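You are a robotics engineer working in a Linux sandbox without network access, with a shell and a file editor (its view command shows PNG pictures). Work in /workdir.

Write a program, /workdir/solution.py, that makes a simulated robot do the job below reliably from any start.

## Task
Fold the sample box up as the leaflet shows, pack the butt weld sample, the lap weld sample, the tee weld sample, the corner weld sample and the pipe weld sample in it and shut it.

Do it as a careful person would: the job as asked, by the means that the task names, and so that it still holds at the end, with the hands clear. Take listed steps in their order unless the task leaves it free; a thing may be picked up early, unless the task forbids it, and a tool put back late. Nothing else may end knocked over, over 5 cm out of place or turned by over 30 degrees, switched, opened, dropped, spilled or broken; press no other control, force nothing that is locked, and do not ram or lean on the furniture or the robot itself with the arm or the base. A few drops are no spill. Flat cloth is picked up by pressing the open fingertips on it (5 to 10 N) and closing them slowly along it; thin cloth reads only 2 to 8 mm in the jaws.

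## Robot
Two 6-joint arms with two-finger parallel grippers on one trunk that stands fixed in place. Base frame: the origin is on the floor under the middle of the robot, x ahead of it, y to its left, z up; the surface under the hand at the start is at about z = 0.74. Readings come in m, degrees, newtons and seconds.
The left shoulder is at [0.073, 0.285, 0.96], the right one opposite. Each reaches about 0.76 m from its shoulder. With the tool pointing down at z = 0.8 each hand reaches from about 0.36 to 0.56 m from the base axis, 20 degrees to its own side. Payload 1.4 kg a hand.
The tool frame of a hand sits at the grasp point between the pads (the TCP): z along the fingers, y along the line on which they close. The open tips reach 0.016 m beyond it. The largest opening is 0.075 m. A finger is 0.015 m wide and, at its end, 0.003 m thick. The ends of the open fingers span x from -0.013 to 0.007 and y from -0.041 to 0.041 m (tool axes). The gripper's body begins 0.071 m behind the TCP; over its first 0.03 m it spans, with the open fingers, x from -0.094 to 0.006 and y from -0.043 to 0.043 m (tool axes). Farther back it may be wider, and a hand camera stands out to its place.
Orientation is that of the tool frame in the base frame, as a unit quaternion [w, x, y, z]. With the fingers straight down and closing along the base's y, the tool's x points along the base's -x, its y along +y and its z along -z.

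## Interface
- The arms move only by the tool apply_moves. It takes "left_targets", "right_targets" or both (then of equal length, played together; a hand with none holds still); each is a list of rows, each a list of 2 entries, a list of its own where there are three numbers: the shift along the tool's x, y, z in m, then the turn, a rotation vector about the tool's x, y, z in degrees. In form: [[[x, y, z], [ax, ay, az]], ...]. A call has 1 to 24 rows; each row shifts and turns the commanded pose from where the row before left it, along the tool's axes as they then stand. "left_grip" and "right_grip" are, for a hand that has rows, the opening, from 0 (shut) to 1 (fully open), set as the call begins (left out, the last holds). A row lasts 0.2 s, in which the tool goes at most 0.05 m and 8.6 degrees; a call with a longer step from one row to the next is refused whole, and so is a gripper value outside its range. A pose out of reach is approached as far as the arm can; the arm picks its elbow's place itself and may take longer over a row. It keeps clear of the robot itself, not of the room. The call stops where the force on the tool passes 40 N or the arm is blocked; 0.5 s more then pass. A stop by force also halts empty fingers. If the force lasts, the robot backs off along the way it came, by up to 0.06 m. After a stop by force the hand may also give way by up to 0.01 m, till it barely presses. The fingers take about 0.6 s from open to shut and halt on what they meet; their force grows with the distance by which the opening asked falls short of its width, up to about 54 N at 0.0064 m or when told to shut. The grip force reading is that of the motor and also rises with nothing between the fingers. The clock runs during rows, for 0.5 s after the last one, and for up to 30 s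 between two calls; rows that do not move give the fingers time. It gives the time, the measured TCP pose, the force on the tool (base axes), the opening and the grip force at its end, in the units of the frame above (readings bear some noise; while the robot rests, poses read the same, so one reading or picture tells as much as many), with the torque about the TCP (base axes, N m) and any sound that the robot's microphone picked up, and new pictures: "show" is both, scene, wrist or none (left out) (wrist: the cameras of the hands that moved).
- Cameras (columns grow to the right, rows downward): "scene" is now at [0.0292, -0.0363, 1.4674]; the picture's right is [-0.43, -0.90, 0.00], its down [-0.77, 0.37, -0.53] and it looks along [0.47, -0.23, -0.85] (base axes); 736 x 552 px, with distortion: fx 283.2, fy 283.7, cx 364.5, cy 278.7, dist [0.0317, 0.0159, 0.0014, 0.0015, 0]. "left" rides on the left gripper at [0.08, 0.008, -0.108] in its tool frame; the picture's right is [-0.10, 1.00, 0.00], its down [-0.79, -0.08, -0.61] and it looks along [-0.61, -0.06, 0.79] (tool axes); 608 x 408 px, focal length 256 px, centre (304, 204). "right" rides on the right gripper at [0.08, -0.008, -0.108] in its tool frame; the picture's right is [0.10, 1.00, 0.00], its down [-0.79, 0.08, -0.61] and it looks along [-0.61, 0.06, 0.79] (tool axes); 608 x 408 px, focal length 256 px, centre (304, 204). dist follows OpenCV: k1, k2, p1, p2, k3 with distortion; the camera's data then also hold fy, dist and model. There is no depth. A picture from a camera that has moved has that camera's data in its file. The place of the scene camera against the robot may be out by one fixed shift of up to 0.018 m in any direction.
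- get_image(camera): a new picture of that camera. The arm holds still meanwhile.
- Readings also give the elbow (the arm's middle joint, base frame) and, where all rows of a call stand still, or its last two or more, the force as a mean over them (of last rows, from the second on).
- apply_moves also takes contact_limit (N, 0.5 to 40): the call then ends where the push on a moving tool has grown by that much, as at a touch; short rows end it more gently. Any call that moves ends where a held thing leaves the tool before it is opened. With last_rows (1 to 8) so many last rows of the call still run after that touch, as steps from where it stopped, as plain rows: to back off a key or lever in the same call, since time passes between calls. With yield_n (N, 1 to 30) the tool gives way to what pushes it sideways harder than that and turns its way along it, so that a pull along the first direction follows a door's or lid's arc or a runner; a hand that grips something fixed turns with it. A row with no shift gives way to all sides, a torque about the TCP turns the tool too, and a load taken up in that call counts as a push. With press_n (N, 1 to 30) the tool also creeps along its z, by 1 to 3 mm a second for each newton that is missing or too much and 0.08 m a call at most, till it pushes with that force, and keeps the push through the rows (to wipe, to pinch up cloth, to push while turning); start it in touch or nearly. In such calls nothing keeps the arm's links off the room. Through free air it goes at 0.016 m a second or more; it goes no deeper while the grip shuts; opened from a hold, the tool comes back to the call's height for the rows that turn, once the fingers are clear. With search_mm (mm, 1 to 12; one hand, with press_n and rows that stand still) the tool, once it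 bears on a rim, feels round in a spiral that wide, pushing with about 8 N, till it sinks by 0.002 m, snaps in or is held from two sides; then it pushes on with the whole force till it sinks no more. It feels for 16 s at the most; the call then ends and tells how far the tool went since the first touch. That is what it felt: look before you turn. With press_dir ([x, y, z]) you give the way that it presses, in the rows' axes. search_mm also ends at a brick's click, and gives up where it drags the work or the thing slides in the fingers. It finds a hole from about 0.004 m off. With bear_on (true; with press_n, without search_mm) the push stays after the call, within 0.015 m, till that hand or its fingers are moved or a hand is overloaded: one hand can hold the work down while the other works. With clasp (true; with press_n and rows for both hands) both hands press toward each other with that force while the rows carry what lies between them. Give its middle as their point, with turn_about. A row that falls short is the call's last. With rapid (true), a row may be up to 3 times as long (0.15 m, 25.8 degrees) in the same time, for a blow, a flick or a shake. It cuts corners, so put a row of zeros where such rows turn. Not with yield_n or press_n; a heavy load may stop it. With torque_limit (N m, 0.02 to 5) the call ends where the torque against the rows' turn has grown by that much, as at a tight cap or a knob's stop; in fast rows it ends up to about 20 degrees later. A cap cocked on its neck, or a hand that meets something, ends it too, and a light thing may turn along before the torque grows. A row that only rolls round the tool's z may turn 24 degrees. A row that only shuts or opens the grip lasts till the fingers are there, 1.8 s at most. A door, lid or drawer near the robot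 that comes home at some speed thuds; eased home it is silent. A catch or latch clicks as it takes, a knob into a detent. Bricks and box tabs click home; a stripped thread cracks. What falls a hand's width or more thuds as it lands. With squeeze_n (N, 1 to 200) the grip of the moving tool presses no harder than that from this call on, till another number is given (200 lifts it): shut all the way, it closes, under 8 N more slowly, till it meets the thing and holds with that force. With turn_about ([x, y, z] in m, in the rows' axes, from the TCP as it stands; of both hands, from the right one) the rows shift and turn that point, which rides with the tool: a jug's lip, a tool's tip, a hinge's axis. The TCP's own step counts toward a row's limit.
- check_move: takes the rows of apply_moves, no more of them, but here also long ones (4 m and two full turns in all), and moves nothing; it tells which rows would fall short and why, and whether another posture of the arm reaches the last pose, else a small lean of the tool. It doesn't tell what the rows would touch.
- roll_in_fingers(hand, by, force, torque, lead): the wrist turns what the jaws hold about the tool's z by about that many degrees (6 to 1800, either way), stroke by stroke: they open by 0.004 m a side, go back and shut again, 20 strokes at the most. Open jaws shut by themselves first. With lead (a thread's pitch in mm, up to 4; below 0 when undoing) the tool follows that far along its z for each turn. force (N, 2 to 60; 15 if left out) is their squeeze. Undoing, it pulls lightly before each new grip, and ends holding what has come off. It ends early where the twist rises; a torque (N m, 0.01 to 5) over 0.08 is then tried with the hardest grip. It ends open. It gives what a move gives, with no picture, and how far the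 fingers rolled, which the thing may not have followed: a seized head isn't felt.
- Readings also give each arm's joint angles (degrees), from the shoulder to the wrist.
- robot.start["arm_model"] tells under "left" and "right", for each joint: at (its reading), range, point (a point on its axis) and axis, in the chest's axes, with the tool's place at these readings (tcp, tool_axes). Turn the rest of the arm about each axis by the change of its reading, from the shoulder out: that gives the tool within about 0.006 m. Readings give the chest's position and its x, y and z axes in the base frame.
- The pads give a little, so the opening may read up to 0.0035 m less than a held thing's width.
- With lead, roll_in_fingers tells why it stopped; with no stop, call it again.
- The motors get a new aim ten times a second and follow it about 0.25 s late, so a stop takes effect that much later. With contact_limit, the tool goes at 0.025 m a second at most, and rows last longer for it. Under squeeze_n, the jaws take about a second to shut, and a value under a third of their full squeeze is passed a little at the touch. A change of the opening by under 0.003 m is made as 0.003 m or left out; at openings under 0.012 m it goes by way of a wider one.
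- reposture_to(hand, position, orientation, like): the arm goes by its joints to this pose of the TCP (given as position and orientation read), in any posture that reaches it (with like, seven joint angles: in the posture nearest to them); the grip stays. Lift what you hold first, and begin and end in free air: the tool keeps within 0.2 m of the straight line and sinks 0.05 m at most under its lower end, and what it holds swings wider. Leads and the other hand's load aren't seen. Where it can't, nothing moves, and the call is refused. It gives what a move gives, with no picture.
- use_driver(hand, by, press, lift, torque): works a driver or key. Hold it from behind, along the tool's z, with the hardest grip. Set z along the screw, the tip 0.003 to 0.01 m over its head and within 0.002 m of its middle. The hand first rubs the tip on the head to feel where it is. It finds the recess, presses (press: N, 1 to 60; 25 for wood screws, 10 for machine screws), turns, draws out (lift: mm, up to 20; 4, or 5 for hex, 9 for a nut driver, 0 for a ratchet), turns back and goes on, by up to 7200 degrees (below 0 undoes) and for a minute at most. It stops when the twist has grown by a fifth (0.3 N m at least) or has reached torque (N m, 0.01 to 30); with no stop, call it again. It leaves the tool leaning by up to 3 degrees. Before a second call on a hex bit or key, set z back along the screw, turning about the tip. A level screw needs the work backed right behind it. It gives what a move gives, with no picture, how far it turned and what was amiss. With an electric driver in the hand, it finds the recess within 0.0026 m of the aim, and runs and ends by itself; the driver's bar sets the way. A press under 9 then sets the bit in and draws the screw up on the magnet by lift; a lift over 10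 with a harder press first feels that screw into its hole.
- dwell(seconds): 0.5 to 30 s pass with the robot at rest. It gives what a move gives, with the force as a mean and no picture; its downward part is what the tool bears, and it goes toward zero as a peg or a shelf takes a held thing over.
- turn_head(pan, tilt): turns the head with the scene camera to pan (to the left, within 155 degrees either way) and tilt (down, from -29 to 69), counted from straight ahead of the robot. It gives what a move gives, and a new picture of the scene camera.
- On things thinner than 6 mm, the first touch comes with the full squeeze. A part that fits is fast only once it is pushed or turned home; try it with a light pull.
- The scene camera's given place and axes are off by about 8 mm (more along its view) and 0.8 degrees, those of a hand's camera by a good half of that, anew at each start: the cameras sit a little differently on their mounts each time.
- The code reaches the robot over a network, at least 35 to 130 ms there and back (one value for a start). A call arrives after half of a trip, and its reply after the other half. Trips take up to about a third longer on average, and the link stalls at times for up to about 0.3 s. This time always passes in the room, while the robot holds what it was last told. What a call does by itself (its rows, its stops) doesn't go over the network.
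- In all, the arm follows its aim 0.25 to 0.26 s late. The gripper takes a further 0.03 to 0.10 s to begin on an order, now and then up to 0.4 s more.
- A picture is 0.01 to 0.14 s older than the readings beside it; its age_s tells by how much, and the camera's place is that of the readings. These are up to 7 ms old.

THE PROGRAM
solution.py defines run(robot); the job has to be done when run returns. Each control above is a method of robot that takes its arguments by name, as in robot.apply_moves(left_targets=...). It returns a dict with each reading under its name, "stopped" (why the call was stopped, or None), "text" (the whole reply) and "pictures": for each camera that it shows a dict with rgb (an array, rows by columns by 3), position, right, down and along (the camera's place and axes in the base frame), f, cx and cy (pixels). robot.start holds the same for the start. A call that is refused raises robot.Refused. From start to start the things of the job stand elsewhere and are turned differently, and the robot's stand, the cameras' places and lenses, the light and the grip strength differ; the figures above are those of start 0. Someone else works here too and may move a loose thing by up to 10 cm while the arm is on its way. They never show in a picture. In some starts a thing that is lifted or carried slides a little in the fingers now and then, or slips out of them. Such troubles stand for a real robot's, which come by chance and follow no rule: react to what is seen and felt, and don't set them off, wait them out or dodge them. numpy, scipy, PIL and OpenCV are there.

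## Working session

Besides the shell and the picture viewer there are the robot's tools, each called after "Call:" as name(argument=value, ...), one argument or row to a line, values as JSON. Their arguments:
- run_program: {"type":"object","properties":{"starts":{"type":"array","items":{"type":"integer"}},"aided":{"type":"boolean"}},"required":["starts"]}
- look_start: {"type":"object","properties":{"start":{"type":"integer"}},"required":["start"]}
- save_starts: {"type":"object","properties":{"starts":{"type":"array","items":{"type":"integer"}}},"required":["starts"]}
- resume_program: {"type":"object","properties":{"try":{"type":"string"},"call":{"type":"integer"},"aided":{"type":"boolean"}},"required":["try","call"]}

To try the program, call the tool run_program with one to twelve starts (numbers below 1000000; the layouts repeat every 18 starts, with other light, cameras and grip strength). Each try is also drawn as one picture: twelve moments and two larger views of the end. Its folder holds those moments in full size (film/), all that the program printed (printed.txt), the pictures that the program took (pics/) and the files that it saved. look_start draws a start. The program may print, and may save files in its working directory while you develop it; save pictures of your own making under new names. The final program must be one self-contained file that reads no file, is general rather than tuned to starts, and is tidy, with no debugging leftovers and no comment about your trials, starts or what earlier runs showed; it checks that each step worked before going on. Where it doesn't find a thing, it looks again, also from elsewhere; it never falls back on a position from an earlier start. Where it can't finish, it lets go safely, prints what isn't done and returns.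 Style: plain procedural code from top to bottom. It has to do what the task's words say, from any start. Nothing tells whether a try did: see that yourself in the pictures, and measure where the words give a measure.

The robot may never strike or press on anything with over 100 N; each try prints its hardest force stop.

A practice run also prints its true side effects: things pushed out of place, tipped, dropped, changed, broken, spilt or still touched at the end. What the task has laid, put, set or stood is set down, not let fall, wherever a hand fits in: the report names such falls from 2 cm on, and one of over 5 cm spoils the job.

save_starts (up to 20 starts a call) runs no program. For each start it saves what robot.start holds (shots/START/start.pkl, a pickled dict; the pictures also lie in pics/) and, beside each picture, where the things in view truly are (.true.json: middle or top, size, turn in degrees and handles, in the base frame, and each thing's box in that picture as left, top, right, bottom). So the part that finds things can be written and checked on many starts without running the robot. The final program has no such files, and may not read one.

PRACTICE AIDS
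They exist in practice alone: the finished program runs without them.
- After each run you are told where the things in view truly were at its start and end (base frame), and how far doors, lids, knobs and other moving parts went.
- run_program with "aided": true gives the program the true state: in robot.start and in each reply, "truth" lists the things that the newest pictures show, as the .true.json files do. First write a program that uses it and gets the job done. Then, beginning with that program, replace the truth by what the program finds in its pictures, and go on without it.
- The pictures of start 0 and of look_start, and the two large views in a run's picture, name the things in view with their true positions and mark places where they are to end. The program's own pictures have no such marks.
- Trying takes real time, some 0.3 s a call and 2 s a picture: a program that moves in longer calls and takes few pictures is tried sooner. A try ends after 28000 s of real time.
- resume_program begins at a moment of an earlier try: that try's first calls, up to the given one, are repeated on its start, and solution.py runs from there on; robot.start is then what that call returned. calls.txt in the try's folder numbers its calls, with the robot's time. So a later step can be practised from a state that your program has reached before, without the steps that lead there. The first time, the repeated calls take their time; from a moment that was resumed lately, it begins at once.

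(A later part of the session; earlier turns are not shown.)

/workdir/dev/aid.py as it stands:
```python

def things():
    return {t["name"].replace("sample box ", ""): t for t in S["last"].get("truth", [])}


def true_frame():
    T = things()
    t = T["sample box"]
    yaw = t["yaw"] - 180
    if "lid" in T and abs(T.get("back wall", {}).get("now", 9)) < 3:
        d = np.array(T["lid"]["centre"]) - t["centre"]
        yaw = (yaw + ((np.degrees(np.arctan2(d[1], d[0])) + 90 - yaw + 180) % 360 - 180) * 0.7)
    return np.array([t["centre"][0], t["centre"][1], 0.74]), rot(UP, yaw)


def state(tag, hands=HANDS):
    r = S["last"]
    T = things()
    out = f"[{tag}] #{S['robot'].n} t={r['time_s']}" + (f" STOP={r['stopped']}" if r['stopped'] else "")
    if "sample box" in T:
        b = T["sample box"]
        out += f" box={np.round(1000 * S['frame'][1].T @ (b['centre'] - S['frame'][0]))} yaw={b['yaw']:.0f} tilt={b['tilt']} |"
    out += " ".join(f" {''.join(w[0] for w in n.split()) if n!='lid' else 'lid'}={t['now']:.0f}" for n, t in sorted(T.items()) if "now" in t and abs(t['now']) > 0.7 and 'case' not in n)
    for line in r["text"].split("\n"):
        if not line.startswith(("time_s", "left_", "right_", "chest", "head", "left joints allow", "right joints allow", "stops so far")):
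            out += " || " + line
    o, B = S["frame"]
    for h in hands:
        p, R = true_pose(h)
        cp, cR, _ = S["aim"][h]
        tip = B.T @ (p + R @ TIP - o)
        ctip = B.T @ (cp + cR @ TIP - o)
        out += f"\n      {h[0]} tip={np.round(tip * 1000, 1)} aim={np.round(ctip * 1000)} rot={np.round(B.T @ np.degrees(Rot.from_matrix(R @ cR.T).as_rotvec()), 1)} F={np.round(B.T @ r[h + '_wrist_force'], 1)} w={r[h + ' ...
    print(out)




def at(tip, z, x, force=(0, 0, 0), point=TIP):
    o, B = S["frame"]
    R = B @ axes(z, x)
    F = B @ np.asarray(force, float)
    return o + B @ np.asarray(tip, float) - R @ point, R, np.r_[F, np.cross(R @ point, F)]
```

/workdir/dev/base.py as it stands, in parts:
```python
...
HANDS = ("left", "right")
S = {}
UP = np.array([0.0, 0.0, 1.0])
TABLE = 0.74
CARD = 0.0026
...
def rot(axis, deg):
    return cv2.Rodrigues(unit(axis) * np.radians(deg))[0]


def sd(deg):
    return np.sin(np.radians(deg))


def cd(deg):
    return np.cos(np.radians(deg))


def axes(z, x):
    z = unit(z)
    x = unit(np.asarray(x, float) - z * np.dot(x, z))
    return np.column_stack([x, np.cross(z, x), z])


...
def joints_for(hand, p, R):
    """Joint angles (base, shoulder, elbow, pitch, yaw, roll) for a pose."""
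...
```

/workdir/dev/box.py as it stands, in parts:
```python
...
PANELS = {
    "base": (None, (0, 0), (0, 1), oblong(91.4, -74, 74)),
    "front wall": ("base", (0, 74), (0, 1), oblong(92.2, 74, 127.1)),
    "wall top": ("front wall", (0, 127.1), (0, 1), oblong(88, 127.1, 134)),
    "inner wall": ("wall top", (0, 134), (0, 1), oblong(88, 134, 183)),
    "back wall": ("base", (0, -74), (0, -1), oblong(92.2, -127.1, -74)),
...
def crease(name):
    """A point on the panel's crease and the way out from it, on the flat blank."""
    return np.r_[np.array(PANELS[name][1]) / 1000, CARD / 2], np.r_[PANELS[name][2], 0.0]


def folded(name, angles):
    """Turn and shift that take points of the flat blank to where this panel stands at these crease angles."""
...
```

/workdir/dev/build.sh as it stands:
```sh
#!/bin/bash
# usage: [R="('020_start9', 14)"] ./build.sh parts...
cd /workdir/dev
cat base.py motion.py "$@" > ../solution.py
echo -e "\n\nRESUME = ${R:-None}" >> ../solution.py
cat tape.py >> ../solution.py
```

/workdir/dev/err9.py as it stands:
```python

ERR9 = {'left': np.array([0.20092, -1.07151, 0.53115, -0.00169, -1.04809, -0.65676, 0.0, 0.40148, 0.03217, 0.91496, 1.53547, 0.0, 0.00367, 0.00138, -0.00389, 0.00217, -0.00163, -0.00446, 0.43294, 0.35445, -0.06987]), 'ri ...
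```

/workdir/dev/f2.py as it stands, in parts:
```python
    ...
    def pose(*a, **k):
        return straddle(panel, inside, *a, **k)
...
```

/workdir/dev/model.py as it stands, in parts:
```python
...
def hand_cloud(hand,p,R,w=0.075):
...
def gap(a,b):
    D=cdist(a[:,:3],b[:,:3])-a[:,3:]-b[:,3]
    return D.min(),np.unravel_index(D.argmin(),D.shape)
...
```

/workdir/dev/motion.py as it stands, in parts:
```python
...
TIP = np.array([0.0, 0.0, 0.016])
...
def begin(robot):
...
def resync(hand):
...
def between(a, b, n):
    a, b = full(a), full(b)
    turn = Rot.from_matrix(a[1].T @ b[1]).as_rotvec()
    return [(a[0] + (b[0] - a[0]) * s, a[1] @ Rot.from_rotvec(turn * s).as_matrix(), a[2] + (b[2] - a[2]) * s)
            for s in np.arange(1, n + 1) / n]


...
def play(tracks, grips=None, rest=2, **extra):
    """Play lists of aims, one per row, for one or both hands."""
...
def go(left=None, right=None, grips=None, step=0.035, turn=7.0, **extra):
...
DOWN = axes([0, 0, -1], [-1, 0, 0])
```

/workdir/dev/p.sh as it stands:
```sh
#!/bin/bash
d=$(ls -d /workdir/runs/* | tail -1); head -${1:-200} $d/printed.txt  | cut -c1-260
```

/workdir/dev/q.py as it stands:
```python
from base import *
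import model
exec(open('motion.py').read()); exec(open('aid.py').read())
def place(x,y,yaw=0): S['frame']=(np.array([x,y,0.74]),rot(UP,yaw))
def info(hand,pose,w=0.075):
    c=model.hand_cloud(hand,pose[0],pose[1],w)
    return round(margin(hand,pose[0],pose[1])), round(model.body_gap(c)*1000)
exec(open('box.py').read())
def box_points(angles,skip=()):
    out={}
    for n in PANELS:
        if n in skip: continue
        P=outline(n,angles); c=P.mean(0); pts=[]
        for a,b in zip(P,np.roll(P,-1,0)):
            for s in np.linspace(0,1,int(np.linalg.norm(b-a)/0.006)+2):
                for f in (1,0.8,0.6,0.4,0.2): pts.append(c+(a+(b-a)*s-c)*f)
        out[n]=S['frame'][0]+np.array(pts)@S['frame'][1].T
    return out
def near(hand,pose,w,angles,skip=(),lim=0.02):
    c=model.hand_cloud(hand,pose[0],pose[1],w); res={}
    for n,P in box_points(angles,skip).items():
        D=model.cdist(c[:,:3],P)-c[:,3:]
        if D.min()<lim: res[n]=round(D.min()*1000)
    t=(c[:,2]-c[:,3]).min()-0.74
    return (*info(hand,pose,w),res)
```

```bash
cd /workdir/dev; python3 - <<'E'
s=open('aid.py').read()
a=s.index('def things'); b=s.index('def state')
s=s[:a]+'''def things():
    return {t["name"].replace("sample box ", "").replace("left","far").replace("right","near").replace("lid flap","flap").replace("lid wing","wing"): t for t in S["last"].get("truth", [])}


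def true_frame():
    T = things()
    t = T["sample box"]
    yaw = t["yaw"] - 180
    if "lid" in T and abs(T.get("back wall", {}).get("now", 9)) < 3:
        d = np.array(T["lid"]["centre"]) - t["centre"]
        yaw = (yaw + ((np.degrees(np.arctan2(d[1], d[0])) + 90 - yaw + 180) % 360 - 180) * 0.7)
    return np.array([t["centre"][0], t["centre"][1], 0.74]), rot(UP, yaw)


def locate():
    if "sample box" in things(): S['frame']=true_frame()
    else: print('no box in view')
    S.setdefault('angles',{}).update({n:t['now'] for n,t in things().items() if n in PANELS})


def start9(robot):
    begin(robot)
    S['errors']={h:ERR9[h].copy() for h in HANDS}
    for h in HANDS: resync(h)
    locate()
    robot.turn_head(pan=0,tilt=65)


'''+s[b:]
s=s.replace("""''.join(w[0] for w in n.split()) if n!='lid' else 'lid'""","""n.replace('far ','F').replace('near ','N').replace(' wall','W').replace('front ear','fe').replace('back ear','be').replace('wall ','')""").replace("abs(t['now']) > 0.7","abs(t['now']) > 1.5")
s=s.replace("""f" box={np.round(1000 * S['frame'][1].T @ (b['centre'] - S['frame'][0]))} yaw={b['yaw']:.0f} tilt={b['tilt']} |\"""","""f" box={np.round(1000*np.array(b['centre'])).astype(int)} yaw={b['yaw']%360-180:.0f} tilt={b['tilt']} |\"""")
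s=s.replace("""out += " || " + line""","""out += " || " + line[:110]""").replace("""(f" STOP={r['stopped']}" if r['stopped'] else "")""","''")
s=s[:s.index('def at(')]
open('aid.py','w').write(s)
s=open('box.py').read()
s+='''

def at(tip, z, x, force=(0, 0, 0), point=TIP):
    """An aim for the tool from the place of its tip, its axes and its push, all in the box's frame."""
    origin, B = S["frame"]
    R, F = B @ axes(z, x), B @ np.asarray(force, float)
    return origin + B @ np.asarray(tip, float) - R @ point, R, np.r_[F, np.cross(R @ point, F)]


def frame_of(place):
    """Origin and axes of the box's frame from its x, y and yaw."""
    return np.array([place[0], place[1], TABLE]), rot(UP, place[2])
'''
open('box.py','w').write(s)
s=open('build.sh').read().replace('cat base.py motion.py "$@"','cat base.py motion.py box.py "$@"')
open('build.sh','w').write(s)
E
cat > fold.py <<'E'


def on_panel(name, angles, point, heading, camera, back=0, moment=0):
    """An aim that has the panel between the jaws: the tip at a point of the flat blank (mm), the fingers along heading."""
    R, t = folded(name, angles)
    Z = np.array([cd(heading), sd(heading), 0])
    tip = np.r_[np.array(point) / 1000, CARD / 2] - back * Z
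    p, tool, wrench = at(R @ tip + t, R @ Z, R @ np.cross(UP, Z) * camera)
    return p, tool, wrench + np.r_[0, 0, 0, S["frame"][1] @ R @ np.cross(crease(name)[1], UP) * moment]


def side_lean(name, tilt):
    return 0 if name == "far side" else 0.75 * max(0, tilt - 20)


def straddle(name, inside, tilt, width, press=0, z=CARD, outer=0):
    """The inner fingertip on the base, inside (m) from the crease; the outer finger beyond the side's edge."""
    hinge, out = crease(name)
    Z, X, lean = out * sd(tilt) - UP * cd(tilt), np.array([0, 1.0, 0]), side_lean(name, tilt)
    Z, X = Z * cd(lean) - X * sd(lean), X * cd(lean) + Z * sd(lean)
    side = -np.sign(axes(Z, X)[:, 1] @ out)
    p, R, wrench = at(hinge * [1, 1, 0] - out * inside + UP * z, Z, X, [0, 0, -press], np.array([-0.002, side * (width / 2 + 0.001), 0.016]))
    return p, R, wrench + np.r_[-outer * UP, np.cross(R @ [-0.002, -side * width / 2, 0.016], -outer * UP)]


def side_grip(name, hand, angle, lean=0, back=0, moment=0):
    m, h = (1 if name == "far side" else -1), (1 if hand == "left" else -1)
    return on_panel(name, {name: angle}, (104 * m, 0), 90 + 90 * m + lean * m * h, -m * h, back, moment)


def lever_side(name):
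    """Clamp the side's edge against a fingertip that bears on the base, and rock the hand to bend the side up."""
    angle, length, press, top = S["angles"][name], 0.0535, 17, 43
    inside, rise = min(0.025, 0.069 - length * cd(angle)), length * sd(angle)

    def width(tilt):
        return inside * cd(tilt) + np.sqrt(max(length ** 2 - (rise + inside * sd(tilt)) ** 2, 0)) - 0.001

    go(left=straddle(name, inside, -2, 0.075, z=0.07), grips={"left": 1}, rest=0)
    go(left=straddle(name, inside, -2, 0.075, z=0.01), step=0.02)
    go(left=straddle(name, inside, -2, 0.075, z=-0.003), step=0.005)
    go(left=straddle(name, inside, -2, 0.075, press, z=0, outer=2), step=0.02)
    play({"left": between(S["aim"]["left"], straddle(name, inside, -2, width(0), press, outer=1), 3)}, grips={"left": 0}, squeeze_n=11, rest=3)
    play({"left": [straddle(name, inside, tilt, width(tilt), press) for tilt in np.arange(5.5, top + 1, 7.5)]}, rest=0, show='scene'); state('lever',['left'])
    opening = S["last"]["left_width"]
    if angle > 15 and opening < 0.035:
        go(left=side_grip(name, "left", 125, side_lean(name, 35)), grips={"left": 0}, squeeze_n=40, rest=3)
        return True
    drag = np.clip(0.372 - S["frame"][0][0], 0, 0.015) if name == "near side" else 0
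    p, R, wrench = straddle(name, inside, top, 0.075, 3)
    go(left=(p + [drag, 0, 0], R, wrench), grips={"left": 1}, rest=1)
    go(left=[(p + [drag, 0, 0.03] + S["frame"][1] @ crease(name)[1] * 0.01, R), straddle(name, 0.015, 0, 0.075, z=0.12)], show="both"); state('away',[])
    locate()
    return False


def pinch_side(name, hand, lean=0):
    go(**{hand: side_grip(name, hand, 88, lean, 0.08)}, grips={hand: 0.8}, rest=0)
    shift = S["frame"][1] @ crease(name)[1] * 0.025 * cd(S["angles"][name])
    p, R, _ = side_grip(name, hand, 88, lean)
    go(**{hand: (p + shift, R)}, step=0.02)
    go(**{hand: (p, R)}, grips={hand: 0}, squeeze_n=40, rest=4)


def bend_side(name, hand, top, lean, start):
    go(**{hand: [side_grip(name, hand, a, lean, moment=max(a - 90, 0) / 130) for a in np.linspace(start, top, 5)[1:]]}, show='scene'); state('over',[hand])
    S["robot"].dwell(seconds=4)
    go(**{hand: [side_grip(name, hand, a, lean) for a in np.linspace(top, 88, 4)[1:]]})


def leave_side(name, hand, place, lean=0):
    S["frame"] = frame_of(place)
    go(**{hand: side_grip(name, hand, 86, lean)}, step=0.015)
    go(**{hand: side_grip(name, hand, 86, lean)}, grips={hand: 0.45}, rest=2)
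    go(**{hand: side_grip(name, hand, 86, lean, 0.085)}, show="both"); state('away',[])
    locate()


def raise_side(name):
    for _ in range(6):
        if lever_side(name):
            return
        if S["angles"][name] > 45:
            return pinch_side(name, "left")


PARK = {"left": (np.array([0.27, 0.36, 0.95]), DOWN), "right": (np.array([0.27, -0.33, 0.95]), DOWN)}


def fold_sides():
    raise_side("far side")
    bend_side("far side", "left", 146, 0, 120)
    leave_side("far side", "left", (0.375, 0.15, 0))
    raise_side("near side")
    leave_side("near side", "left", (0.34, 0.14, 0))
    go(left=PARK["left"], rest=0)
    pinch_side("near side", "right", 33)
    bend_side("near side", "right", 144, 33, 90)
    leave_side("near side", "right", (0.335, 0.13, 0), 33)


def ear_grip(name, angle, back=0):
    m, n = (1 if "far" in name else -1), (1 if "front" in name else -1)
    camera = {"far front ear": -1, "near front ear": -1, "far back ear": 1, "near back ear": 1}[name]
    return on_panel(name, {PANELS[name][0]: 88, name: angle}, (121 * m, 114 * n), 90 + 90 * m, camera, back, max(angle - 90, 0) / 300)


def press(hand, tip, z, x, force):
    go(**{hand: at(np.add(tip, [0, 0, 0.012]), z, x)}, step=0.03, rest=1)
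    go(**{hand: at(np.add(tip, [0, 0, -0.002]), z, x)}, step=0.006, rest=1)
    go(**{hand: at(tip, z, x, [0, 0, -force])})


def fold_ear(name, top=145):
    first = max(S["angles"][name], 15)
    go(left=ear_grip(name, first, 0.05), grips={"left": 0.55}, rest=0)
    go(left=ear_grip(name, first), step=0.02)
    go(left=ear_grip(name, first), grips={"left": 0}, squeeze_n=30, rest=4, show='both'); state('grip',['left'])
    go(left=[ear_grip(name, a) for a in np.linspace(first, top, 12)[1:]], turn=8.3, show='both'); state('over',['left'])
    S["robot"].dwell(seconds=4)
    go(left=[ear_grip(name, a) for a in np.linspace(top, 88, 5)[1:]], turn=8.3, rest=1)
    go(left=ear_grip(name, 88), grips={"left": 0.3}, rest=2)
    go(left=ear_grip(name, 88, 0.06), show="both"); state('away',[])
    locate()


def fold_ears():
    Z = [0, sd(35), -cd(35)]
    go(right=at([0, -0.225, 0.1], Z, [0, -1, 0]), grips={"right": 1}, rest=0)
    press("right", [0, -0.225, 0.005], Z, [0, -1, 0], 14)
    for name in ("far back ear", "near back ear", "far front ear", "near front ear"):
        fold_ear(name)
E
cat > e9.py <<'E'
def run(robot):
    start9(robot)
    go(left=at([0.0,0.0,0.15],[0,0,-1],[-1,0,0]), right=PARK['right'],grips={'left':1},show='scene'); locate()
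    fold_sides()
    fold_ears()
E
sed -i "s/^exec(open('motion.py').read()); exec(open('aid.py').read())/exec(open('motion.py').read()); exec(open('box.py').read()); exec(open('fold.py').read())/; /^exec(open('box.py').read())$/d" q.py
cat > t1.py <<'E'
from q import *
place(0.335,0.13)
A={'far side':85,'near side':85}
Z = [0, sd(35), -cd(35)]
hold=at([0,-0.225,0.005],Z,[0,-1,0]); print(near('right',hold,0.075,A,('lid',)))
hc=model.hand_cloud('right',*hold[:2])
for n in ("far back ear", "near back ear", "far front ear", "near front ear"):
    for a in (15,60,100,145):
        g=ear_grip(n,a); print(n,a,near('left',g,0.003,dict(A,**{n:a}),(n,)),round(model.gap(hc,model.hand_cloud('left',*g[:2],0.003))[0]*1000),np.round(joints_for('left',*g[:2])))
for h in HANDS: print(side_grip('near side',h,90,30)[1].round(2))
E
python3 t1.py
```

```text
(43, 122, {})
far back ear 15 (10, 222, {'far side': 8}) 5 [ -33.   49.   80.   53.   -1. -108.]
far back ear 60 (35, 153, {'far side': 9}) 56 [-33.  49.  80.  53.  -1. -63.]
far back ear 100 (35, 144, {'far side': 8}) 77 [-33.  49.  80.  53.  -1. -23.]
far back ear 145 (35, 199, {'far side': 4}) 56 [-33.  49.  80.  53.  -1.  22.]
near back ear 15 (48, 54, {}) 3 [-59.  36. 103.  40.   2.  16.]
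near back ear 60 (48, 47, {}) 22 [-48.  35. 104.  40.   1. -18.]
near back ear 100 (53, 39, {}) 81 [-41.  29. 114.  35.   1. -51.]
near back ear 145 (26, 48, {'near side': 17}) 96 [-37.  19. 131.  29.   1. -92.]
far front ear 15 (44, 222, {'far side': 8}) 200 [-15.  38. 100.  44.  -1.  60.]
far front ear 60 (44, 161, {'far side': 9}) 202 [-15.  38. 100.  44.  -1.  15.]
far front ear 100 (44, 142, {'far side': 8}) 206 [-15.  38. 100.  44.  -1. -25.]
far front ear 145 (44, 186, {'far side': 4}) 149 [-15.  38. 100.  44.  -1. -70.]
near front ear 15 (24, 54, {}) 214 [ -4.   4. 151.  23.   0. -79.]
near front ear 60 (38, 40, {}) 239 [-12.  14. 137.  27.   0. -42.]
near front ear 100 (45, 41, {}) 191 [-24.  19. 130.  29.   1. -14.]
near front ear 145 (44, 59, {'near side': 17}) 122 [-37.  19. 131.  29.   1.  18.]
[[ 0.    1.    0.  ]
 [ 0.87  0.   -0.5 ]
 [-0.5   0.   -0.87]]
[[ 0.   -1.    0.  ]
 [-0.87  0.    0.5 ]
 [-0.5  -0.   -0.87]]
```

```bash
cd /workdir/dev; sed -i 's/\[0, -0.225, 0.1\]/[0, -0.252, 0.1]/; s/\[0, -0.225, 0.005\]/[0, -0.252, 0.005]/; s/Z = \[0, sd(35), -cd(35)\]/Z = [0, sd(30), -cd(30)]/' fold.py; ./build.sh aid.py err9.py fold.py e9.py
```

```text
(no output)
```

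Call:
run_program(
  starts=[9],
  aided=true,
)

```text
start 9: the program ran to its end; ended at 232 s after 103 calls; force stops 0; side effects: lab box lid is still touched; picture: runs/028_start9/film.png
truly, at the start (base frame, m): sample box middle [0.332, 0.153, 0.741], turned 178.0 degrees; butt weld sample middle [0.486, -0.196, 0.754], turned 4.0 degrees; sample box inside top [0.331, 0.151, 0.743], turned 178.0 degrees; lap weld sample middle [0.457, -0.309, 0.758], turned 74.0 degrees; tee weld sample middle [0.312, -0.214, 0.752], turned -38.0 degrees; corner weld sample middle [0.583, -0.265, 0.762], turned -3.0 degrees; pipe weld sample middle [0.293, -0.288, 0.752], turned 67.0 degrees; sample box lid flap middle [0.319, -0.134, 0.741], turned to 0.0 degrees (shut 90.0, open 0.0); sample box right back ear middle [0.209, 0.058, 0.741], turned to 0.0 degrees (shut 90.0, open 0.0); sample box back wall middle [0.327, 0.052, 0.741], turned to -0.0 degrees (shut 90.0, open 0.0); sample box right lid wing middle [0.216, -0.042, 0.741], turned to 0.0 degrees (shut 90.0, open 0.0); sample box right side middle [0.214, 0.158, 0.741], turned to -0.0 degrees (shut 90.0, open 0.0); sample box lid middle [0.323, -0.043, 0.741], turned to 0.0 degrees (shut 90.0, open 0.0); sample box left back ear middle [0.445, 0.048, 0.741], turned to 0.0 degrees (shut 90.0, open 0.0); sample box left lid wing middle [0.43, -0.051, 0.741], turned to 0.0 degrees (shut 90.0, open 0.0); sample box right front ear middle [0.218, 0.258, 0.741], turned to -0.0 degrees (shut 90.0, open 0.0)
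truly, at the end (base frame, m): sample box middle [0.334, 0.135, 0.742], turned -179.0 degrees; butt weld sample middle [0.486, -0.196, 0.754], turned 4.0 degrees; sample box inside top [0.334, 0.133, 0.743], turned -179.0 degrees; lap weld sample middle [0.457, -0.309, 0.758], turned 74.0 degrees; tee weld sample middle [0.31, -0.22, 0.752], turned -29.0 degrees; corner weld sample middle [0.583, -0.265, 0.762], turned -3.0 degrees; pipe weld sample middle [0.293, -0.288, 0.752], turned 67.0 degrees; sample box lid flap middle [0.337, -0.152, 0.742], turned to 0.4 degrees (shut 90.0, open 0.0); sample box lid middle [0.336, -0.061, 0.741], turned to 0.1 degrees (shut 90.0, open 0.0); sample box right front ear middle [0.267, 0.208, 0.772], turned to 84.6 degrees (shut 90.0, open 0.0); sample box right side middle [0.239, 0.134, 0.768], turned to 82.3 degrees (shut 90.0, open 0.0); sample box front wall middle [0.333, 0.236, 0.742], turned to 0.0 degrees (shut 90.0, open 0.0); sample box right lid wing middle [0.229, -0.066, 0.742], turned to 0.7 degrees (shut 90.0, open 0.0); sample box left lid wing middle [0.443, -0.064, 0.742], turned to 1.2 degrees (shut 90.0, open 0.0); sample box wall top middle [0.332, 0.266, 0.742], turned to 0.2 degrees (shut 90.0, open 0.0); sample box inner wall middle [0.332, 0.295, 0.742], turned to 0.1 degrees (shut 90.0, open 0.0)
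truly, parts that move: sample box lid flap turns from 90 (shut) to 0 (open) degrees: 0 at the start, 0 to 0.4 on the way, 0.4 at the end; sample box right back ear turns from 90 (shut) to 0 (open) degrees: 0 at the start, -7.7 to 145.7 on the way, 84.4 at the end; sample box back wall turns from 90 (shut) to 0 (open) degrees: -0 at the start, -1.2 to 4.9 on the way, -0 at the end; sample box right lid wing turns from 90 (shut) to 0 (open) degrees: 0 at the start, 0 to 0.7 on the way, 0.7 at the end; sample box right side turns from 90 (shut) to 0 (open) degrees: -0 at the start, -0 to 139.9 on the way, 82.3 at the end; sample box lid turns from 90 (shut) to 0 (open) degrees: 0 at the start, 0 to 0.8 on the way, 0.1 at the end; sample box left back ear turns from 90 (shut) to 0 (open) degrees: 0 at the start, -18.8 to 0 on the way, -6.4 at the end; sample box left lid wing turns from 90 (shut) to 0 (open) degrees: 0 at the start, 0 to 1.3 on the way, 1.2 at the end
5 t=87.0 box=[371 146 741] yaw=0 tilt=0 | Fside=84  Nside=65
      l tip=[-103.     1.8   22.8] aim=[-98.   2.  23.] rot=[1.1 1.6 0.8] F=[-1.9 -0.2 15.1] w=0.0469 m=18
[away] #47 t=91.2 box=[372 145 742] yaw=0 tilt=0 | Fside=84  Nside=30
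[lever] #53 t=102.1 box=[370 145 741] yaw=0 tilt=0 | Ffe=-6  Fside=83  Nside=122
      l tip=[-84.6   1.2  10.8] aim=[-87.   2.  19.] rot=[-0.2 -0.8 -0.1] F=[-0.5  0.7 13.1] w=0.0139 m=17
[away] #57 t=109.5 box=[342 127 742] yaw=0 tilt=0 | Fside=83  Nside=69
[over] #62 t=122.4 box=[348 130 746] yaw=-1 tilt=2 | Fbe=-6  Fside=83  Nbe=-4  Nfe=-4  Nside=139
      r tip=[-73.5   5.1  19.5] aim=[-81.   0.   9.] rot=[ 0.8 -1.3 -0.5] F=[ 0.4 -0.1  1.4] w=0.002 m=26
[away] #67 t=134.1 box=[336 134 742] yaw=0 tilt=0 | Fbe=-6  Fside=83  Nside=82
[grip] #74 t=148.0 box=[336 134 741] yaw=0 tilt=0 | Fbe=-6  Fside=70
      l tip=[  78.3 -114.7   29.3] aim=[  81. -113.   31.] rot=[-0.2  0.6  0.2] F=[ 0.1 -0.6 -0.2] w=0.0 m=11
[over] #75 t=153.5 box=[336 134 741] yaw=0 tilt=0 | Fbe=-6  Ffe=-6  Fside=70
      l tip=[ 66.  -36.5  31. ] aim=[ 68. -35.  32.] rot=[-0.2  0.4 -1.4] F=[-0.8  0.1  0.5] w=0.0 m=35
[away] #79 t=163.4 box=[336 134 741] yaw=0 tilt=0 | Fbe=-6  Fside=70  Nside=81
[grip] #82 t=170.8 box=[336 134 742] yaw=0 tilt=0 | Fbe=-6  Nbe=14  Nside=87
      l tip=[ -79.2 -110.4   29.1] aim=[ -81. -113.   31.] rot=[ 0.4 -0.4 -0.3] F=[ 0.6 -0.4  0.6] w=0.0024 m=49
[over] #83 t=176.3 box=[336 134 744] yaw=0 tilt=1 | Nbe=145  Nside=87
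      l tip=[-65.9 -34.   29.9] aim=[-68. -35.  32.] rot=[ 0.  -0.1  0.8] F=[ 1.3 -0.6  0. ] w=0.0024 m=27
[away] #87 t=186.2 box=[336 134 742] yaw=0 tilt=0 | Fbe=-6  Fside=70  Nbe=84  Nside=82
[grip] #90 t=193.4 box=[336 134 742] yaw=0 tilt=0 | Ffe=-6  Fside=70
      l tip=[ 79.6 114.6  28.3] aim=[ 81. 113.  31.] rot=[0.1 0.3 0.1] F=[-0.1 -0.9  0.5] w=0.0 m=44
[over] #91 t=198.9 box=[336 134 742] yaw=0 tilt=0 | Ffe=-6  Fside=70
      l tip=[66.8 36.4 28.8] aim=[68. 35. 32.] rot=[0.2 0.3 1.2] F=[-0.4 -0.7 -0.4] w=0.0 m=44
[away] #95 t=208.6 box=[336 134 742] yaw=0 tilt=0 | Ffe=-6  Fside=70
[grip] #98 t=216.6 box=[334 135 742] yaw=1 tilt=0 | Nfe=15  Nside=88
      l tip=[-82.7 113.   27.1] aim=[-81. 113.  31.] rot=[0.2 0.4 0.7] F=[1.1 0.1 0.6] w=0.0024 m=24
[over] #99 t=222.1 box=[334 135 742] yaw=1 tilt=0 | Nbe=84  Nfe=146  Nside=88
      l tip=[-68.6  36.   30.2] aim=[-68.  35.  32.] rot=[ 0.4  0.1 -0.4] F=[-0.2  0.1 -0.5] w=0.0024 m=44
[away] #103 t=232.0 box=[334 135 742] yaw=1 tilt=0 | Nfe=85  Nside=82
```

```bash
cd /workdir/dev; ./p.sh 36 | cut -c1-170
```

```text
[lever] #8 t=15.8 box=[332 153 741] yaw=-3 tilt=0 | Fside=8
      l tip=[90.5  3.7 18.1] aim=[100.   2.  25.] rot=[ 1.   1.9 -0.8] F=[-2.3 -0.4 19.6] w=0.053 m=38
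[away] #10 t=20.0 box=[334 153 741] yaw=-3 tilt=0 | Fside=8
[lever] #16 t=30.1 box=[333 153 741] yaw=-3 tilt=0 | Fside=64
      l tip=[93.5  3.7 18.5] aim=[98.  2. 24.] rot=[ 0.6  2.  -0.3] F=[ 0.8  0.4 17.8] w=0.0575 m=38
[away] #18 t=34.3 box=[329 152 741] yaw=-2 tilt=0 | Fside=28
[lever] #24 t=44.6 box=[326 152 741] yaw=-2 tilt=0 | Fside=108
      l tip=[81.3  3.9 10. ] aim=[89.  2. 20.] rot=[ 0.2  2.3 -0.5] F=[ 1.9  0.3 13.8] w=0.0303 m=35
[over] #26 t=48.6 box=[322 149 743] yaw=-3 tilt=1 | Fbe=-9  Ffe=-8  Fside=142
      l tip=[80. -2. 11.] aim=[81. -0.  8.] rot=[-0.1 -0.2 -0.2] F=[-1.2 -0.9  5.6] w=0.0027 m=29
[away] #31 t=60.9 box=[374 147 742] yaw=0 tilt=0 | Fbe=-6  Ffe=-6  Fside=84
[lever] #37 t=72.1 box=[373 146 741] yaw=0 tilt=0 | Fside=84  Nside=11
      l tip=[-96.8   3.1  20.2] aim=[-100.    2.   24.] rot=[ 1.8 -0.8  1.1] F=[ 0.3 -0.4 17.1] w=0.0445 m=18
[away] #39 t=76.2 box=[372 146 742] yaw=0 tilt=0 | Fside=84  Nside=11
[lever] #45 t=87.0 box=[371 146 741] yaw=0 tilt=0 | Fside=84  Nside=65
      l tip=[-103.     1.8   22.8] aim=[-98.   2.  23.] rot=[1.1 1.6 0.8] F=[-1.9 -0.2 15.1] w=0.0469 m=18
[away] #47 t=91.2 box=[372 145 742] yaw=0 tilt=0 | Fside=84  Nside=30
[lever] #53 t=102.1 box=[370 145 741] yaw=0 tilt=0 | Ffe=-6  Fside=83  Nside=122
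      l tip=[-84.6   1.2  10.8] aim=[-87.   2.  19.] rot=[-0.2 -0.8 -0.1] F=[-0.5  0.7 13.1] w=0.0139 m=17
[away] #57 t=109.5 box=[342 127 742] yaw=0 tilt=0 | Fside=83  Nside=69
[over] #62 t=122.4 box=[348 130 746] yaw=-1 tilt=2 | Fbe=-6  Fside=83  Nbe=-4  Nfe=-4  Nside=139
      r tip=[-73.5   5.1  19.5] aim=[-81.   0.   9.] rot=[ 0.8 -1.3 -0.5] F=[ 0.4 -0.1  1.4] w=0.002 m=26
[away] #67 t=134.1 box=[336 134 742] yaw=0 tilt=0 | Fbe=-6  Fside=83  Nside=82
[grip] #74 t=148.0 box=[336 134 741] yaw=0 tilt=0 | Fbe=-6  Fside=70
      l tip=[  78.3 -114.7   29.3] aim=[  81. -113.   31.] rot=[-0.2  0.6  0.2] F=[ 0.1 -0.6 -0.2] w=0.0 m=11
[over] #75 t=153.5 box=[336 134 741] yaw=0 tilt=0 | Fbe=-6  Ffe=-6  Fside=70
      l tip=[ 66.  -36.5  31. ] aim=[ 68. -35.  32.] rot=[-0.2  0.4 -1.4] F=[-0.8  0.1  0.5] w=0.0 m=35
[away] #79 t=163.4 box=[336 134 741] yaw=0 tilt=0 | Fbe=-6  Fside=70  Nside=81
[grip] #82 t=170.8 box=[336 134 742] yaw=0 tilt=0 | Fbe=-6  Nbe=14  Nside=87
      l tip=[ -79.2 -110.4   29.1] aim=[ -81. -113.   31.] rot=[ 0.4 -0.4 -0.3] F=[ 0.6 -0.4  0.6] w=0.0024 m=49
[over] #83 t=176.3 box=[336 134 744] yaw=0 tilt=1 | Nbe=145  Nside=87
      l tip=[-65.9 -34.   29.9] aim=[-68. -35.  32.] rot=[ 0.  -0.1  0.8] F=[ 1.3 -0.6  0. ] w=0.0024 m=27
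[away] #87 t=186.2 box=[336 134 742] yaw=0 tilt=0 | Fbe=-6  Fside=70  Nbe=84  Nside=82
[grip] #90 t=193.4 box=[336 134 742] yaw=0 tilt=0 | Ffe=-6  Fside=70
      l tip=[ 79.6 114.6  28.3] aim=[ 81. 113.  31.] rot=[0.1 0.3 0.1] F=[-0.1 -0.9  0.5] w=0.0 m=44
[over] #91 t=198.9 box=[336 134 742] yaw=0 tilt=0 | Ffe=-6  Fside=70
```

```bash
cd /workdir/dev; python3 - <<'E'
s=open('fold.py').read()
s=s.replace('''def ear_grip(name, angle, back=0):''','''def ear_grip(name, angle, back=0, side=87):''').replace("{PANELS[name][0]: 88, name: angle}","{PANELS[name][0]: side, name: angle}")
s=s.replace('''    go(left=ear_grip(name, first, 0.05), grips={"left": 0.55}, rest=0)
    go(left=ear_grip(name, first), step=0.02)
''','''    R = ear_grip(name, first)[1]
    p = ear_grip(name, S["angles"][name], 0, S["angles"][PANELS[name][0]])[0]
    go(left=(p + 0.05 * UP, R), grips={"left": 0.7}, rest=0)
    go(left=(p, R), step=0.02)
''')
s+='''    go(right=[at([0, -0.252, 0.04], Z, [0, -1, 0]), PARK["right"]], rest=0)


def tipped(pose, name, angle, press=0):
    """The aim carried along as the box is tipped about the crease of this wall."""
    origin, B = S["frame"]
    hinge, out = crease(name)
    turn, pivot = rot(B @ np.cross(UP, out), angle), origin + B @ hinge
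    return pivot + turn @ (pose[0] - pivot), turn @ pose[1], np.r_[-press * UP, 0, 0, 0]


def tip_box(wall, name, hand, lean, along, top):
    m, h = (1 if name == "far side" else -1), (1 if hand == "left" else -1)
    def grip(back=0, angle=88):
        return on_panel(name, {name: angle}, (110 * m, along), 90 + 90 * m + lean * m * h, -m * h, back)
    go(**{hand: grip(0.07, S["angles"][name])}, grips={hand: 0.5}, rest=0)
    go(**{hand: grip(0, S["angles"][name])}, step=0.02)
    go(**{hand: grip()}, grips={hand: 0}, squeeze_n=60, rest=4, show='scene'); state('grip',[hand])
    go(**{hand: [tipped(grip(), wall, a, 2) for a in np.linspace(0, top, 9)[1:]]}, show='both'); state('tipped',[hand])
    S["robot"].dwell(seconds=4)
    go(**{hand: [tipped(grip(), wall, a) for a in np.linspace(top, 0, 9)[1:]]}, show='scene'); state('back',[hand])
    go(**{hand: grip()}, grips={hand: 0.4}, rest=2)
    go(**{hand: grip(0.07)}, show='both'); state('away',[])
    locate()


def astride(tip, tilt, width, force=(0, 0, 0)):
    """The left hand with its jaws along v: the leading fingertip at (v, z) in mm, the fingers pointing back by tilt."""
    return at(np.r_[0, tip] / 1000, [0, -sd(tilt), -cd(tilt)], [-1, 0, 0], force, np.array([-0.002, -width / 2, 0.016]))


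def roll_front_wall():
    Z = [0, sd(15), -cd(15)]
    go(right=at([0.0, -0.03, 0.13], Z, [-1, 0, 0]), left=astride((190, 120), 45, 0.05), grips={"right": 0, "left": 0.67}, rest=0)
    press("right", [0.0, -0.03, CARD], Z, [-1, 0, 0], 16)
    a = S["angles"]["front wall"]
    go(left=[astride((175, 42), 45, 0.05), astride((145, 42), 45, 0.05)], show='both'); state('under')
    arc = [astride((74 + 82 * cd(b), 82 * sd(b)), 45, 0.05, [0, -sd(b), cd(b)]) for b in np.linspace(35, 88, 6)]
    go(left=arc, step=0.015, show='both'); state('up',['left'])
    arc = [astride((69 - 33 * sd(b), 55 + 33 * cd(b)), 45 - b * 0.3, 0.05, [0, -1.5, -1.5 * sd(b)]) for b in np.linspace(15, 80, 5)]
    go(left=arc, step=0.012, show='both'); state('over',['left'])
    go(left=[astride((36, 42), 12, 0.05, [0, 0, -2]), astride((38, 26), 3, 0.05, [0, 0, -2])], step=0.012, show='both'); state('down',['left'])
    go(left=astride((66, 22), 0, 0.008), grips={"left": 0}, squeeze_n=60, step=0.01, rest=5, show='both'); state('shut',['left'])
    go(left=astride((66, 22), 0, 0.008), grips={"left": 0.4}, rest=2)
    go(left=astride((66, 110), 0, 0.008), right=at([0.0, -0.03, 0.13], Z, [-1, 0, 0]), show='both'); state('away',[])
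    locate()
'''
open('fold.py','w').write(s)
E
cat > t1.py <<'E'
from q import *
place(0.335,0.134)
A={n:85 for n in PANELS if 'side' in n or 'ear' in n}
for wall,name,hand,lean,along in (('front wall','far side','left',-15,20),('front wall','far side','left',0,10),('back wall','near side','right',-15,-20),('back wall','far side','right',0,-10),('back wall','far side','left',40,-10)):
    m, h = (1 if name == "far side" else -1), (1 if hand == "left" else -1)
    g=on_panel(name, {name: 88}, (110 * m, along), 90 + 90 * m + lean * m * h, -m * h)
    print(wall,name,hand,near(hand,g,0.03,A,(name,)),[(info(hand,tipped(g,wall,a)),round((lambda c:(c[:,2]-c[:,3]).min()-.74)(model.hand_cloud(hand,*tipped(g,wall,a)[:2],0.003)),3)) for a in (30,60,70,80)])
Z = [0, sd(15), -cd(15)]
hold=at([0,-0.03,0.003],Z,[-1,0,0]); print(near('right',hold,0.0,A,('base',)))
hc=model.hand_cloud('right',*hold[:2],0)
for a in (((175,42),45,.05),((76,82),45,.05),((36,60),20,.05),((38,26),3,.05),((66,22),0,.008)):
    g=astride(*a); print(a,near('left',g,a[2],A),round(model.gap(hc,model.hand_cloud('left',*g[:2],a[2]))[0]*1000),g[1][:,1].round(1))
E
python3 t1.py
```

```text
front wall far side left (30, 232, {'base': 17, 'far back ear': 11}) [((46, 216), np.float64(0.043)), ((27, 216), np.float64(0.054)), ((17, 216), np.float64(0.042)), ((2, 216), np.float64(0.016))]
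front wall far side left (41, 233, {'base': 19}) [((42, 216), np.float64(0.047)), ((16, 216), np.float64(0.037)), ((-1, 216), np.float64(0.013)), ((-29, 216), np.float64(-0.012))]
back wall near side right (-6, 42, {'base': 17, 'near front ear': 11}) [((54, 27), np.float64(0.043)), ((42, 27), np.float64(0.054)), ((32, 27), np.float64(0.042)), ((24, 27), np.float64(0.016))]
back wall far side right (-6, 112, {'base': 19}) [((40, 215), np.float64(0.047)), ((40, 216), np.float64(0.037)), ((31, 205), np.float64(0.013)), ((24, 181), np.float64(-0.012))]
back wall far side left (46, 232, {'base': 16}) [((41, 215), np.float64(0.048)), ((3, 188), np.float64(0.063)), ((-17, 128), np.float64(0.063)), ((-23, 111), np.float64(0.062))]
(50, 83, {'far side': 11, 'far back ear': 8})
((175, 42), 45, 0.05) (34, 81, {}) 190 [ 0.   0.7 -0.7]
((76, 82), 45, 0.05) (44, 84, {}) 84 [ 0.   0.7 -0.7]
((36, 60), 20, 0.05) (54, 90, {}) 46 [ 0.   0.9 -0.3]
((38, 26), 3, 0.05) (56, 85, {'far front ear': 15}) 13 [ 0.   1.  -0.1]
((66, 22), 0, 0.008) (55, 84, {'far front ear': 5}) 9 [0. 1. 0.]
```

```bash
cd /workdir/dev; sed -i 's/\[0.0, -0.03, /[-0.015, -0.038, /g; s/Z = \[0, sd(15), -cd(15)\]/Z = [0, sd(17), -cd(17)]/' fold.py; cat >> e9.py <<'E'
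    tip_box('front wall','far side','left',-22,30,76)
    roll_front_wall()
E
R="('028_start9',67)" ./build.sh aid.py err9.py fold.py e9.py
```

```text
(no output)
```

Call:
resume_program(
  try="028_start9",
  call=67,
  aided=true,
)

```text
start 9: the program ran to its end; ended at 279 s after 56 calls; force stops 0; side effects: none; picture: runs/029_start9/film.png
truly, at the start (base frame, m): sample box middle [0.332, 0.153, 0.741], turned 178.0 degrees; butt weld sample middle [0.486, -0.196, 0.754], turned 4.0 degrees; sample box inside top [0.331, 0.151, 0.743], turned 178.0 degrees; lap weld sample middle [0.457, -0.309, 0.758], turned 74.0 degrees; tee weld sample middle [0.312, -0.214, 0.752], turned -38.0 degrees; corner weld sample middle [0.583, -0.265, 0.762], turned -3.0 degrees; pipe weld sample middle [0.293, -0.288, 0.752], turned 67.0 degrees; sample box lid flap middle [0.319, -0.134, 0.741], turned to 0.0 degrees (shut 90.0, open 0.0); sample box right back ear middle [0.209, 0.058, 0.741], turned to 0.0 degrees (shut 90.0, open 0.0); sample box back wall middle [0.327, 0.052, 0.741], turned to -0.0 degrees (shut 90.0, open 0.0); sample box right lid wing middle [0.216, -0.042, 0.741], turned to 0.0 degrees (shut 90.0, open 0.0); sample box right side middle [0.214, 0.158, 0.741], turned to -0.0 degrees (shut 90.0, open 0.0); sample box lid middle [0.323, -0.043, 0.741], turned to 0.0 degrees (shut 90.0, open 0.0); sample box left back ear middle [0.445, 0.048, 0.741], turned to 0.0 degrees (shut 90.0, open 0.0); sample box left lid wing middle [0.43, -0.051, 0.741], turned to 0.0 degrees (shut 90.0, open 0.0); sample box right front ear middle [0.218, 0.258, 0.741], turned to -0.0 degrees (shut 90.0, open 0.0)
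truly, at the end (base frame, m): sample box middle [0.327, 0.12, 0.742], turned -180.0 degrees; butt weld sample middle [0.486, -0.196, 0.754], turned 4.0 degrees; sample box inside top [0.327, 0.119, 0.743], turned -180.0 degrees; tee weld sample middle [0.31, -0.221, 0.752], turned -28.0 degrees; pipe weld sample middle [0.293, -0.288, 0.752], turned 67.0 degrees; sample box inner wall middle [0.327, 0.214, 0.812], turned to 30.2 degrees (shut 90.0, open 0.0); sample box wall top middle [0.326, 0.227, 0.787], turned to 39.0 degrees (shut 90.0, open 0.0); sample box front wall middle [0.327, 0.211, 0.762], turned to 51.6 degrees (shut 90.0, open 0.0); sample box right front ear middle [0.261, 0.193, 0.772], turned to 85.0 degrees (shut 90.0, open 0.0); sample box left front ear middle [0.392, 0.194, 0.771], turned to 84.3 degrees (shut 90.0, open 0.0); sample box right back ear middle [0.262, 0.046, 0.772], turned to 83.8 degrees (shut 90.0, open 0.0); sample box right side middle [0.232, 0.12, 0.768], turned to 82.3 degrees (shut 90.0, open 0.0); sample box left back ear middle [0.393, 0.046, 0.771], turned to 83.2 degrees (shut 90.0, open 0.0); sample box back wall middle [0.328, 0.019, 0.742], turned to -0.0 degrees (shut 90.0, open 0.0); sample box left side middle [0.421, 0.121, 0.768], turned to 84.4 degrees (shut 90.0, open 0.0); locking pin middle [0.488, 0.225, 0.769], turned 0.0 degrees
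truly, parts that move: sample box lid flap turns from 90 (shut) to 0 (open) degrees: 0 at the start, 0 to 0.7 on the way, 0.7 at the end; sample box right back ear turns from 90 (shut) to 0 (open) degrees: 0 at the start, -7.7 to 145.9 on the way, 83.8 at the end; sample box back wall turns from 90 (shut) to 0 (open) degrees: -0 at the start, -1.5 to 4.9 on the way, -0 at the end; sample box right lid wing turns from 90 (shut) to 0 (open) degrees: 0 at the start, 0 to 0.7 on the way, 0.6 at the end; sample box right side turns from 90 (shut) to 0 (open) degrees: -0 at the start, -0 to 139.9 on the way, 82.3 at the end; sample box lid turns from 90 (shut) to 0 (open) degrees: 0 at the start, -0.2 to 1.4 on the way, -0.2 at the end; sample box left back ear turns from 90 (shut) to 0 (open) degrees: 0 at the start, -18.8 to 143.8 on the way, 83.2 at the end; sample box left lid wing turns from 90 (shut) to 0 (open) degrees: 0 at the start, 0 to 1.3 on the way, 1.2 at the end
1] yaw=0 tilt=0 | Ffe=84  Fside=84
[grip] #98 t=212.1 box=[335 134 742] yaw=0 tilt=0 | Nfe=11  Nside=83
      l tip=[-83.9 112.   29.2] aim=[-82. 113.  31.] rot=[0.3 1.  0.3] F=[-1.4  0.2 -0.2] w=0.0105 m=23
[over] #99 t=217.6 box=[334 134 742] yaw=1 tilt=1 | Nbe=84  Nfe=146  Nside=87
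      l tip=[-67.7  35.3  32.4] aim=[-68.  35.  32.] rot=[ 0.4 -0.1 -1.2] F=[ 2.1 -0.6  0.3] w=0.0024 m=43
[away] #103 t=227.5 box=[334 134 742] yaw=1 tilt=0 | Ffe=84  Nfe=85  Nside=82
[grip] #107 t=239.0 box=[329 133 742] yaw=1 tilt=0 | Fbe=91  Ffe=84  Fside=87  Nfe=84
      l tip=[90.  30.2 25.5] aim=[92. 30. 20.] rot=[ 0.2  0.8 -0.5] F=[ 1.1 -2.1  3.3] w=0.002 m=26
[tipped] #108 t=243.2 box=[331 187 813] yaw=5 tilt=75 | Fbe=87  Ffe=87  Fside=85  frontW=75
      l tip=[90.3 88.1 46.6] aim=[92. 81. 48.] rot=[1.4 1.2 0.8] F=[-1.1  1.1  2.9] w=0.002 m=16
[back] #110 t=252.0 box=[330 128 741] yaw=1 tilt=0 | Fbe=85  Ffe=84  Fside=88  frontW=40
      l tip=[90.5 26.4 25.1] aim=[92. 30. 20.] rot=[-0.   0.1 -0.4] F=[-2.4  0.9  3. ] w=0.002 m=26
[away] #112 t=255.0 box=[326 128 741] yaw=1 tilt=0 | Fbe=83  Ffe=84  Fside=84  frontW=39
[under] #117 t=266.0 box=[326 128 741] yaw=1 tilt=0 | Fbe=83  Ffe=84  Fside=84  frontW=40  Nbe=84  Nfe=84  Nside=81
      l tip=[ -6.2 159.5  22.7] aim=[ -2. 163.  24.] rot=[ 0.2  1.1 -0.4] F=[ 0.5  0.6 -0.3] w=0.05 m=44
      r tip=[-20.1 -43.    2.3] aim=[-15. -38.   3.] rot=[-1.5  0.4  0.2] F=[-0.8 -0.6 20.1] w=0.0 m=58
[up] #118 t=269.2 box=[326 128 741] yaw=1 tilt=0 | Ffe=89  Fside=83  frontW=87  Nbe=84  Nfe=89  Nside=80  top=2
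      l tip=[-6.2 96.3 61.3] aim=[-2. 95. 64.] rot=[ 0.7  0.7 -0. ] F=[ 0.5  2.2 -0.5] w=0.05 m=44
[over] #119 t=271.4 box=[326 128 741] yaw=1 tilt=0 | Fbe=83  Ffe=115  Fside=82  frontW=93  innerW=15  Nbe=84  Nfe=109  Nside=82  top=60
      l tip=[-3.4 60.  54.7] aim=[-2. 60. 52.] rot=[-0.3  0.3 -0.1] F=[-1.9  4.2  6.2] w=0.05 m=51
[down] #120 t=273.2 box=[326 128 741] yaw=1 tilt=0 | Fbe=83  Ffe=111  Fside=83  frontW=92  innerW=44  Nbe=84  Nfe=108  Nside=82  top=47
      l tip=[-3.4 62.5 54.4] aim=[-2. 63. 25.] rot=[-1.9  1.6 -0.1] F=[-1.4  6.4 24.7] w=0.0496 m=54
[shut] #121 t=275.1 box=[326 128 741] yaw=1 tilt=0 | Fbe=83  Ffe=110  Fside=84  frontW=92  innerW=29  Nbe=84  Nfe=110  Nside=84  top=58
      l tip=[-1.9 64.1 57.4] aim=[-2. 70. 22.] rot=[-2.   0.9 -0. ] F=[-1.   2.5 29.1] w=0.0 m=55
[away] #123 t=278.7 box=[327 120 742] yaw=0 tilt=0 | Fbe=83  Ffe=84  Fside=84  frontW=52  innerW=30  Nbe=84  Nfe=85  Nside=82  top=39
```

```bash
cd /workdir/dev; ./p.sh 60 | grep -v "^      " | cut -c1-190
```

```text
=========== resumed at 67
[away] #67 t=134.1 box=[336 134 742] yaw=0 tilt=0 | Fbe=-6  Fside=83  Nside=82
[grip] #74 t=147.4 box=[336 134 742] yaw=0 tilt=0 | Fbe=13  Fside=85
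[over] #75 t=152.9 box=[336 134 744] yaw=0 tilt=0 | Fbe=144  Ffe=-6  Fside=87
[away] #79 t=162.8 box=[336 134 742] yaw=0 tilt=0 | Fbe=83  Fside=84  Nside=82
[grip] #82 t=169.0 box=[336 134 742] yaw=0 tilt=0 | Fbe=83  Fside=84  Nbe=12  Nside=82
[over] #83 t=174.6 box=[336 134 744] yaw=0 tilt=2 | Fbe=83  Nbe=145  Nside=86
[away] #87 t=184.5 box=[336 134 742] yaw=0 tilt=0 | Fbe=83  Fside=84  Nbe=85  Nside=82
[grip] #90 t=190.7 box=[336 134 742] yaw=0 tilt=0 | Ffe=14  Fside=87
[over] #91 t=196.1 box=[335 134 742] yaw=0 tilt=0 | Fbe=83  Ffe=146  Fside=87
[away] #95 t=205.9 box=[335 134 741] yaw=0 tilt=0 | Ffe=84  Fside=84
[grip] #98 t=212.1 box=[335 134 742] yaw=0 tilt=0 | Nfe=11  Nside=83
[over] #99 t=217.6 box=[334 134 742] yaw=1 tilt=1 | Nbe=84  Nfe=146  Nside=87
[away] #103 t=227.5 box=[334 134 742] yaw=1 tilt=0 | Ffe=84  Nfe=85  Nside=82
[grip] #107 t=239.0 box=[329 133 742] yaw=1 tilt=0 | Fbe=91  Ffe=84  Fside=87  Nfe=84
[tipped] #108 t=243.2 box=[331 187 813] yaw=5 tilt=75 | Fbe=87  Ffe=87  Fside=85  frontW=75
[back] #110 t=252.0 box=[330 128 741] yaw=1 tilt=0 | Fbe=85  Ffe=84  Fside=88  frontW=40
[away] #112 t=255.0 box=[326 128 741] yaw=1 tilt=0 | Fbe=83  Ffe=84  Fside=84  frontW=39
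[under] #117 t=266.0 box=[326 128 741] yaw=1 tilt=0 | Fbe=83  Ffe=84  Fside=84  frontW=40  Nbe=84  Nfe=84  Nside=81
[up] #118 t=269.2 box=[326 128 741] yaw=1 tilt=0 | Ffe=89  Fside=83  frontW=87  Nbe=84  Nfe=89  Nside=80  top=2
[over] #119 t=271.4 box=[326 128 741] yaw=1 tilt=0 | Fbe=83  Ffe=115  Fside=82  frontW=93  innerW=15  Nbe=84  Nfe=109  Nside=82  top=60
[down] #120 t=273.2 box=[326 128 741] yaw=1 tilt=0 | Fbe=83  Ffe=111  Fside=83  frontW=92  innerW=44  Nbe=84  Nfe=108  Nside=82  top=47
[shut] #121 t=275.1 box=[326 128 741] yaw=1 tilt=0 | Fbe=83  Ffe=110  Fside=84  frontW=92  innerW=29  Nbe=84  Nfe=110  Nside=84  top=58
[away] #123 t=278.7 box=[327 120 742] yaw=0 tilt=0 | Fbe=83  Ffe=84  Fside=84  frontW=52  innerW=30  Nbe=84  Nfe=85  Nside=82  top=39
```

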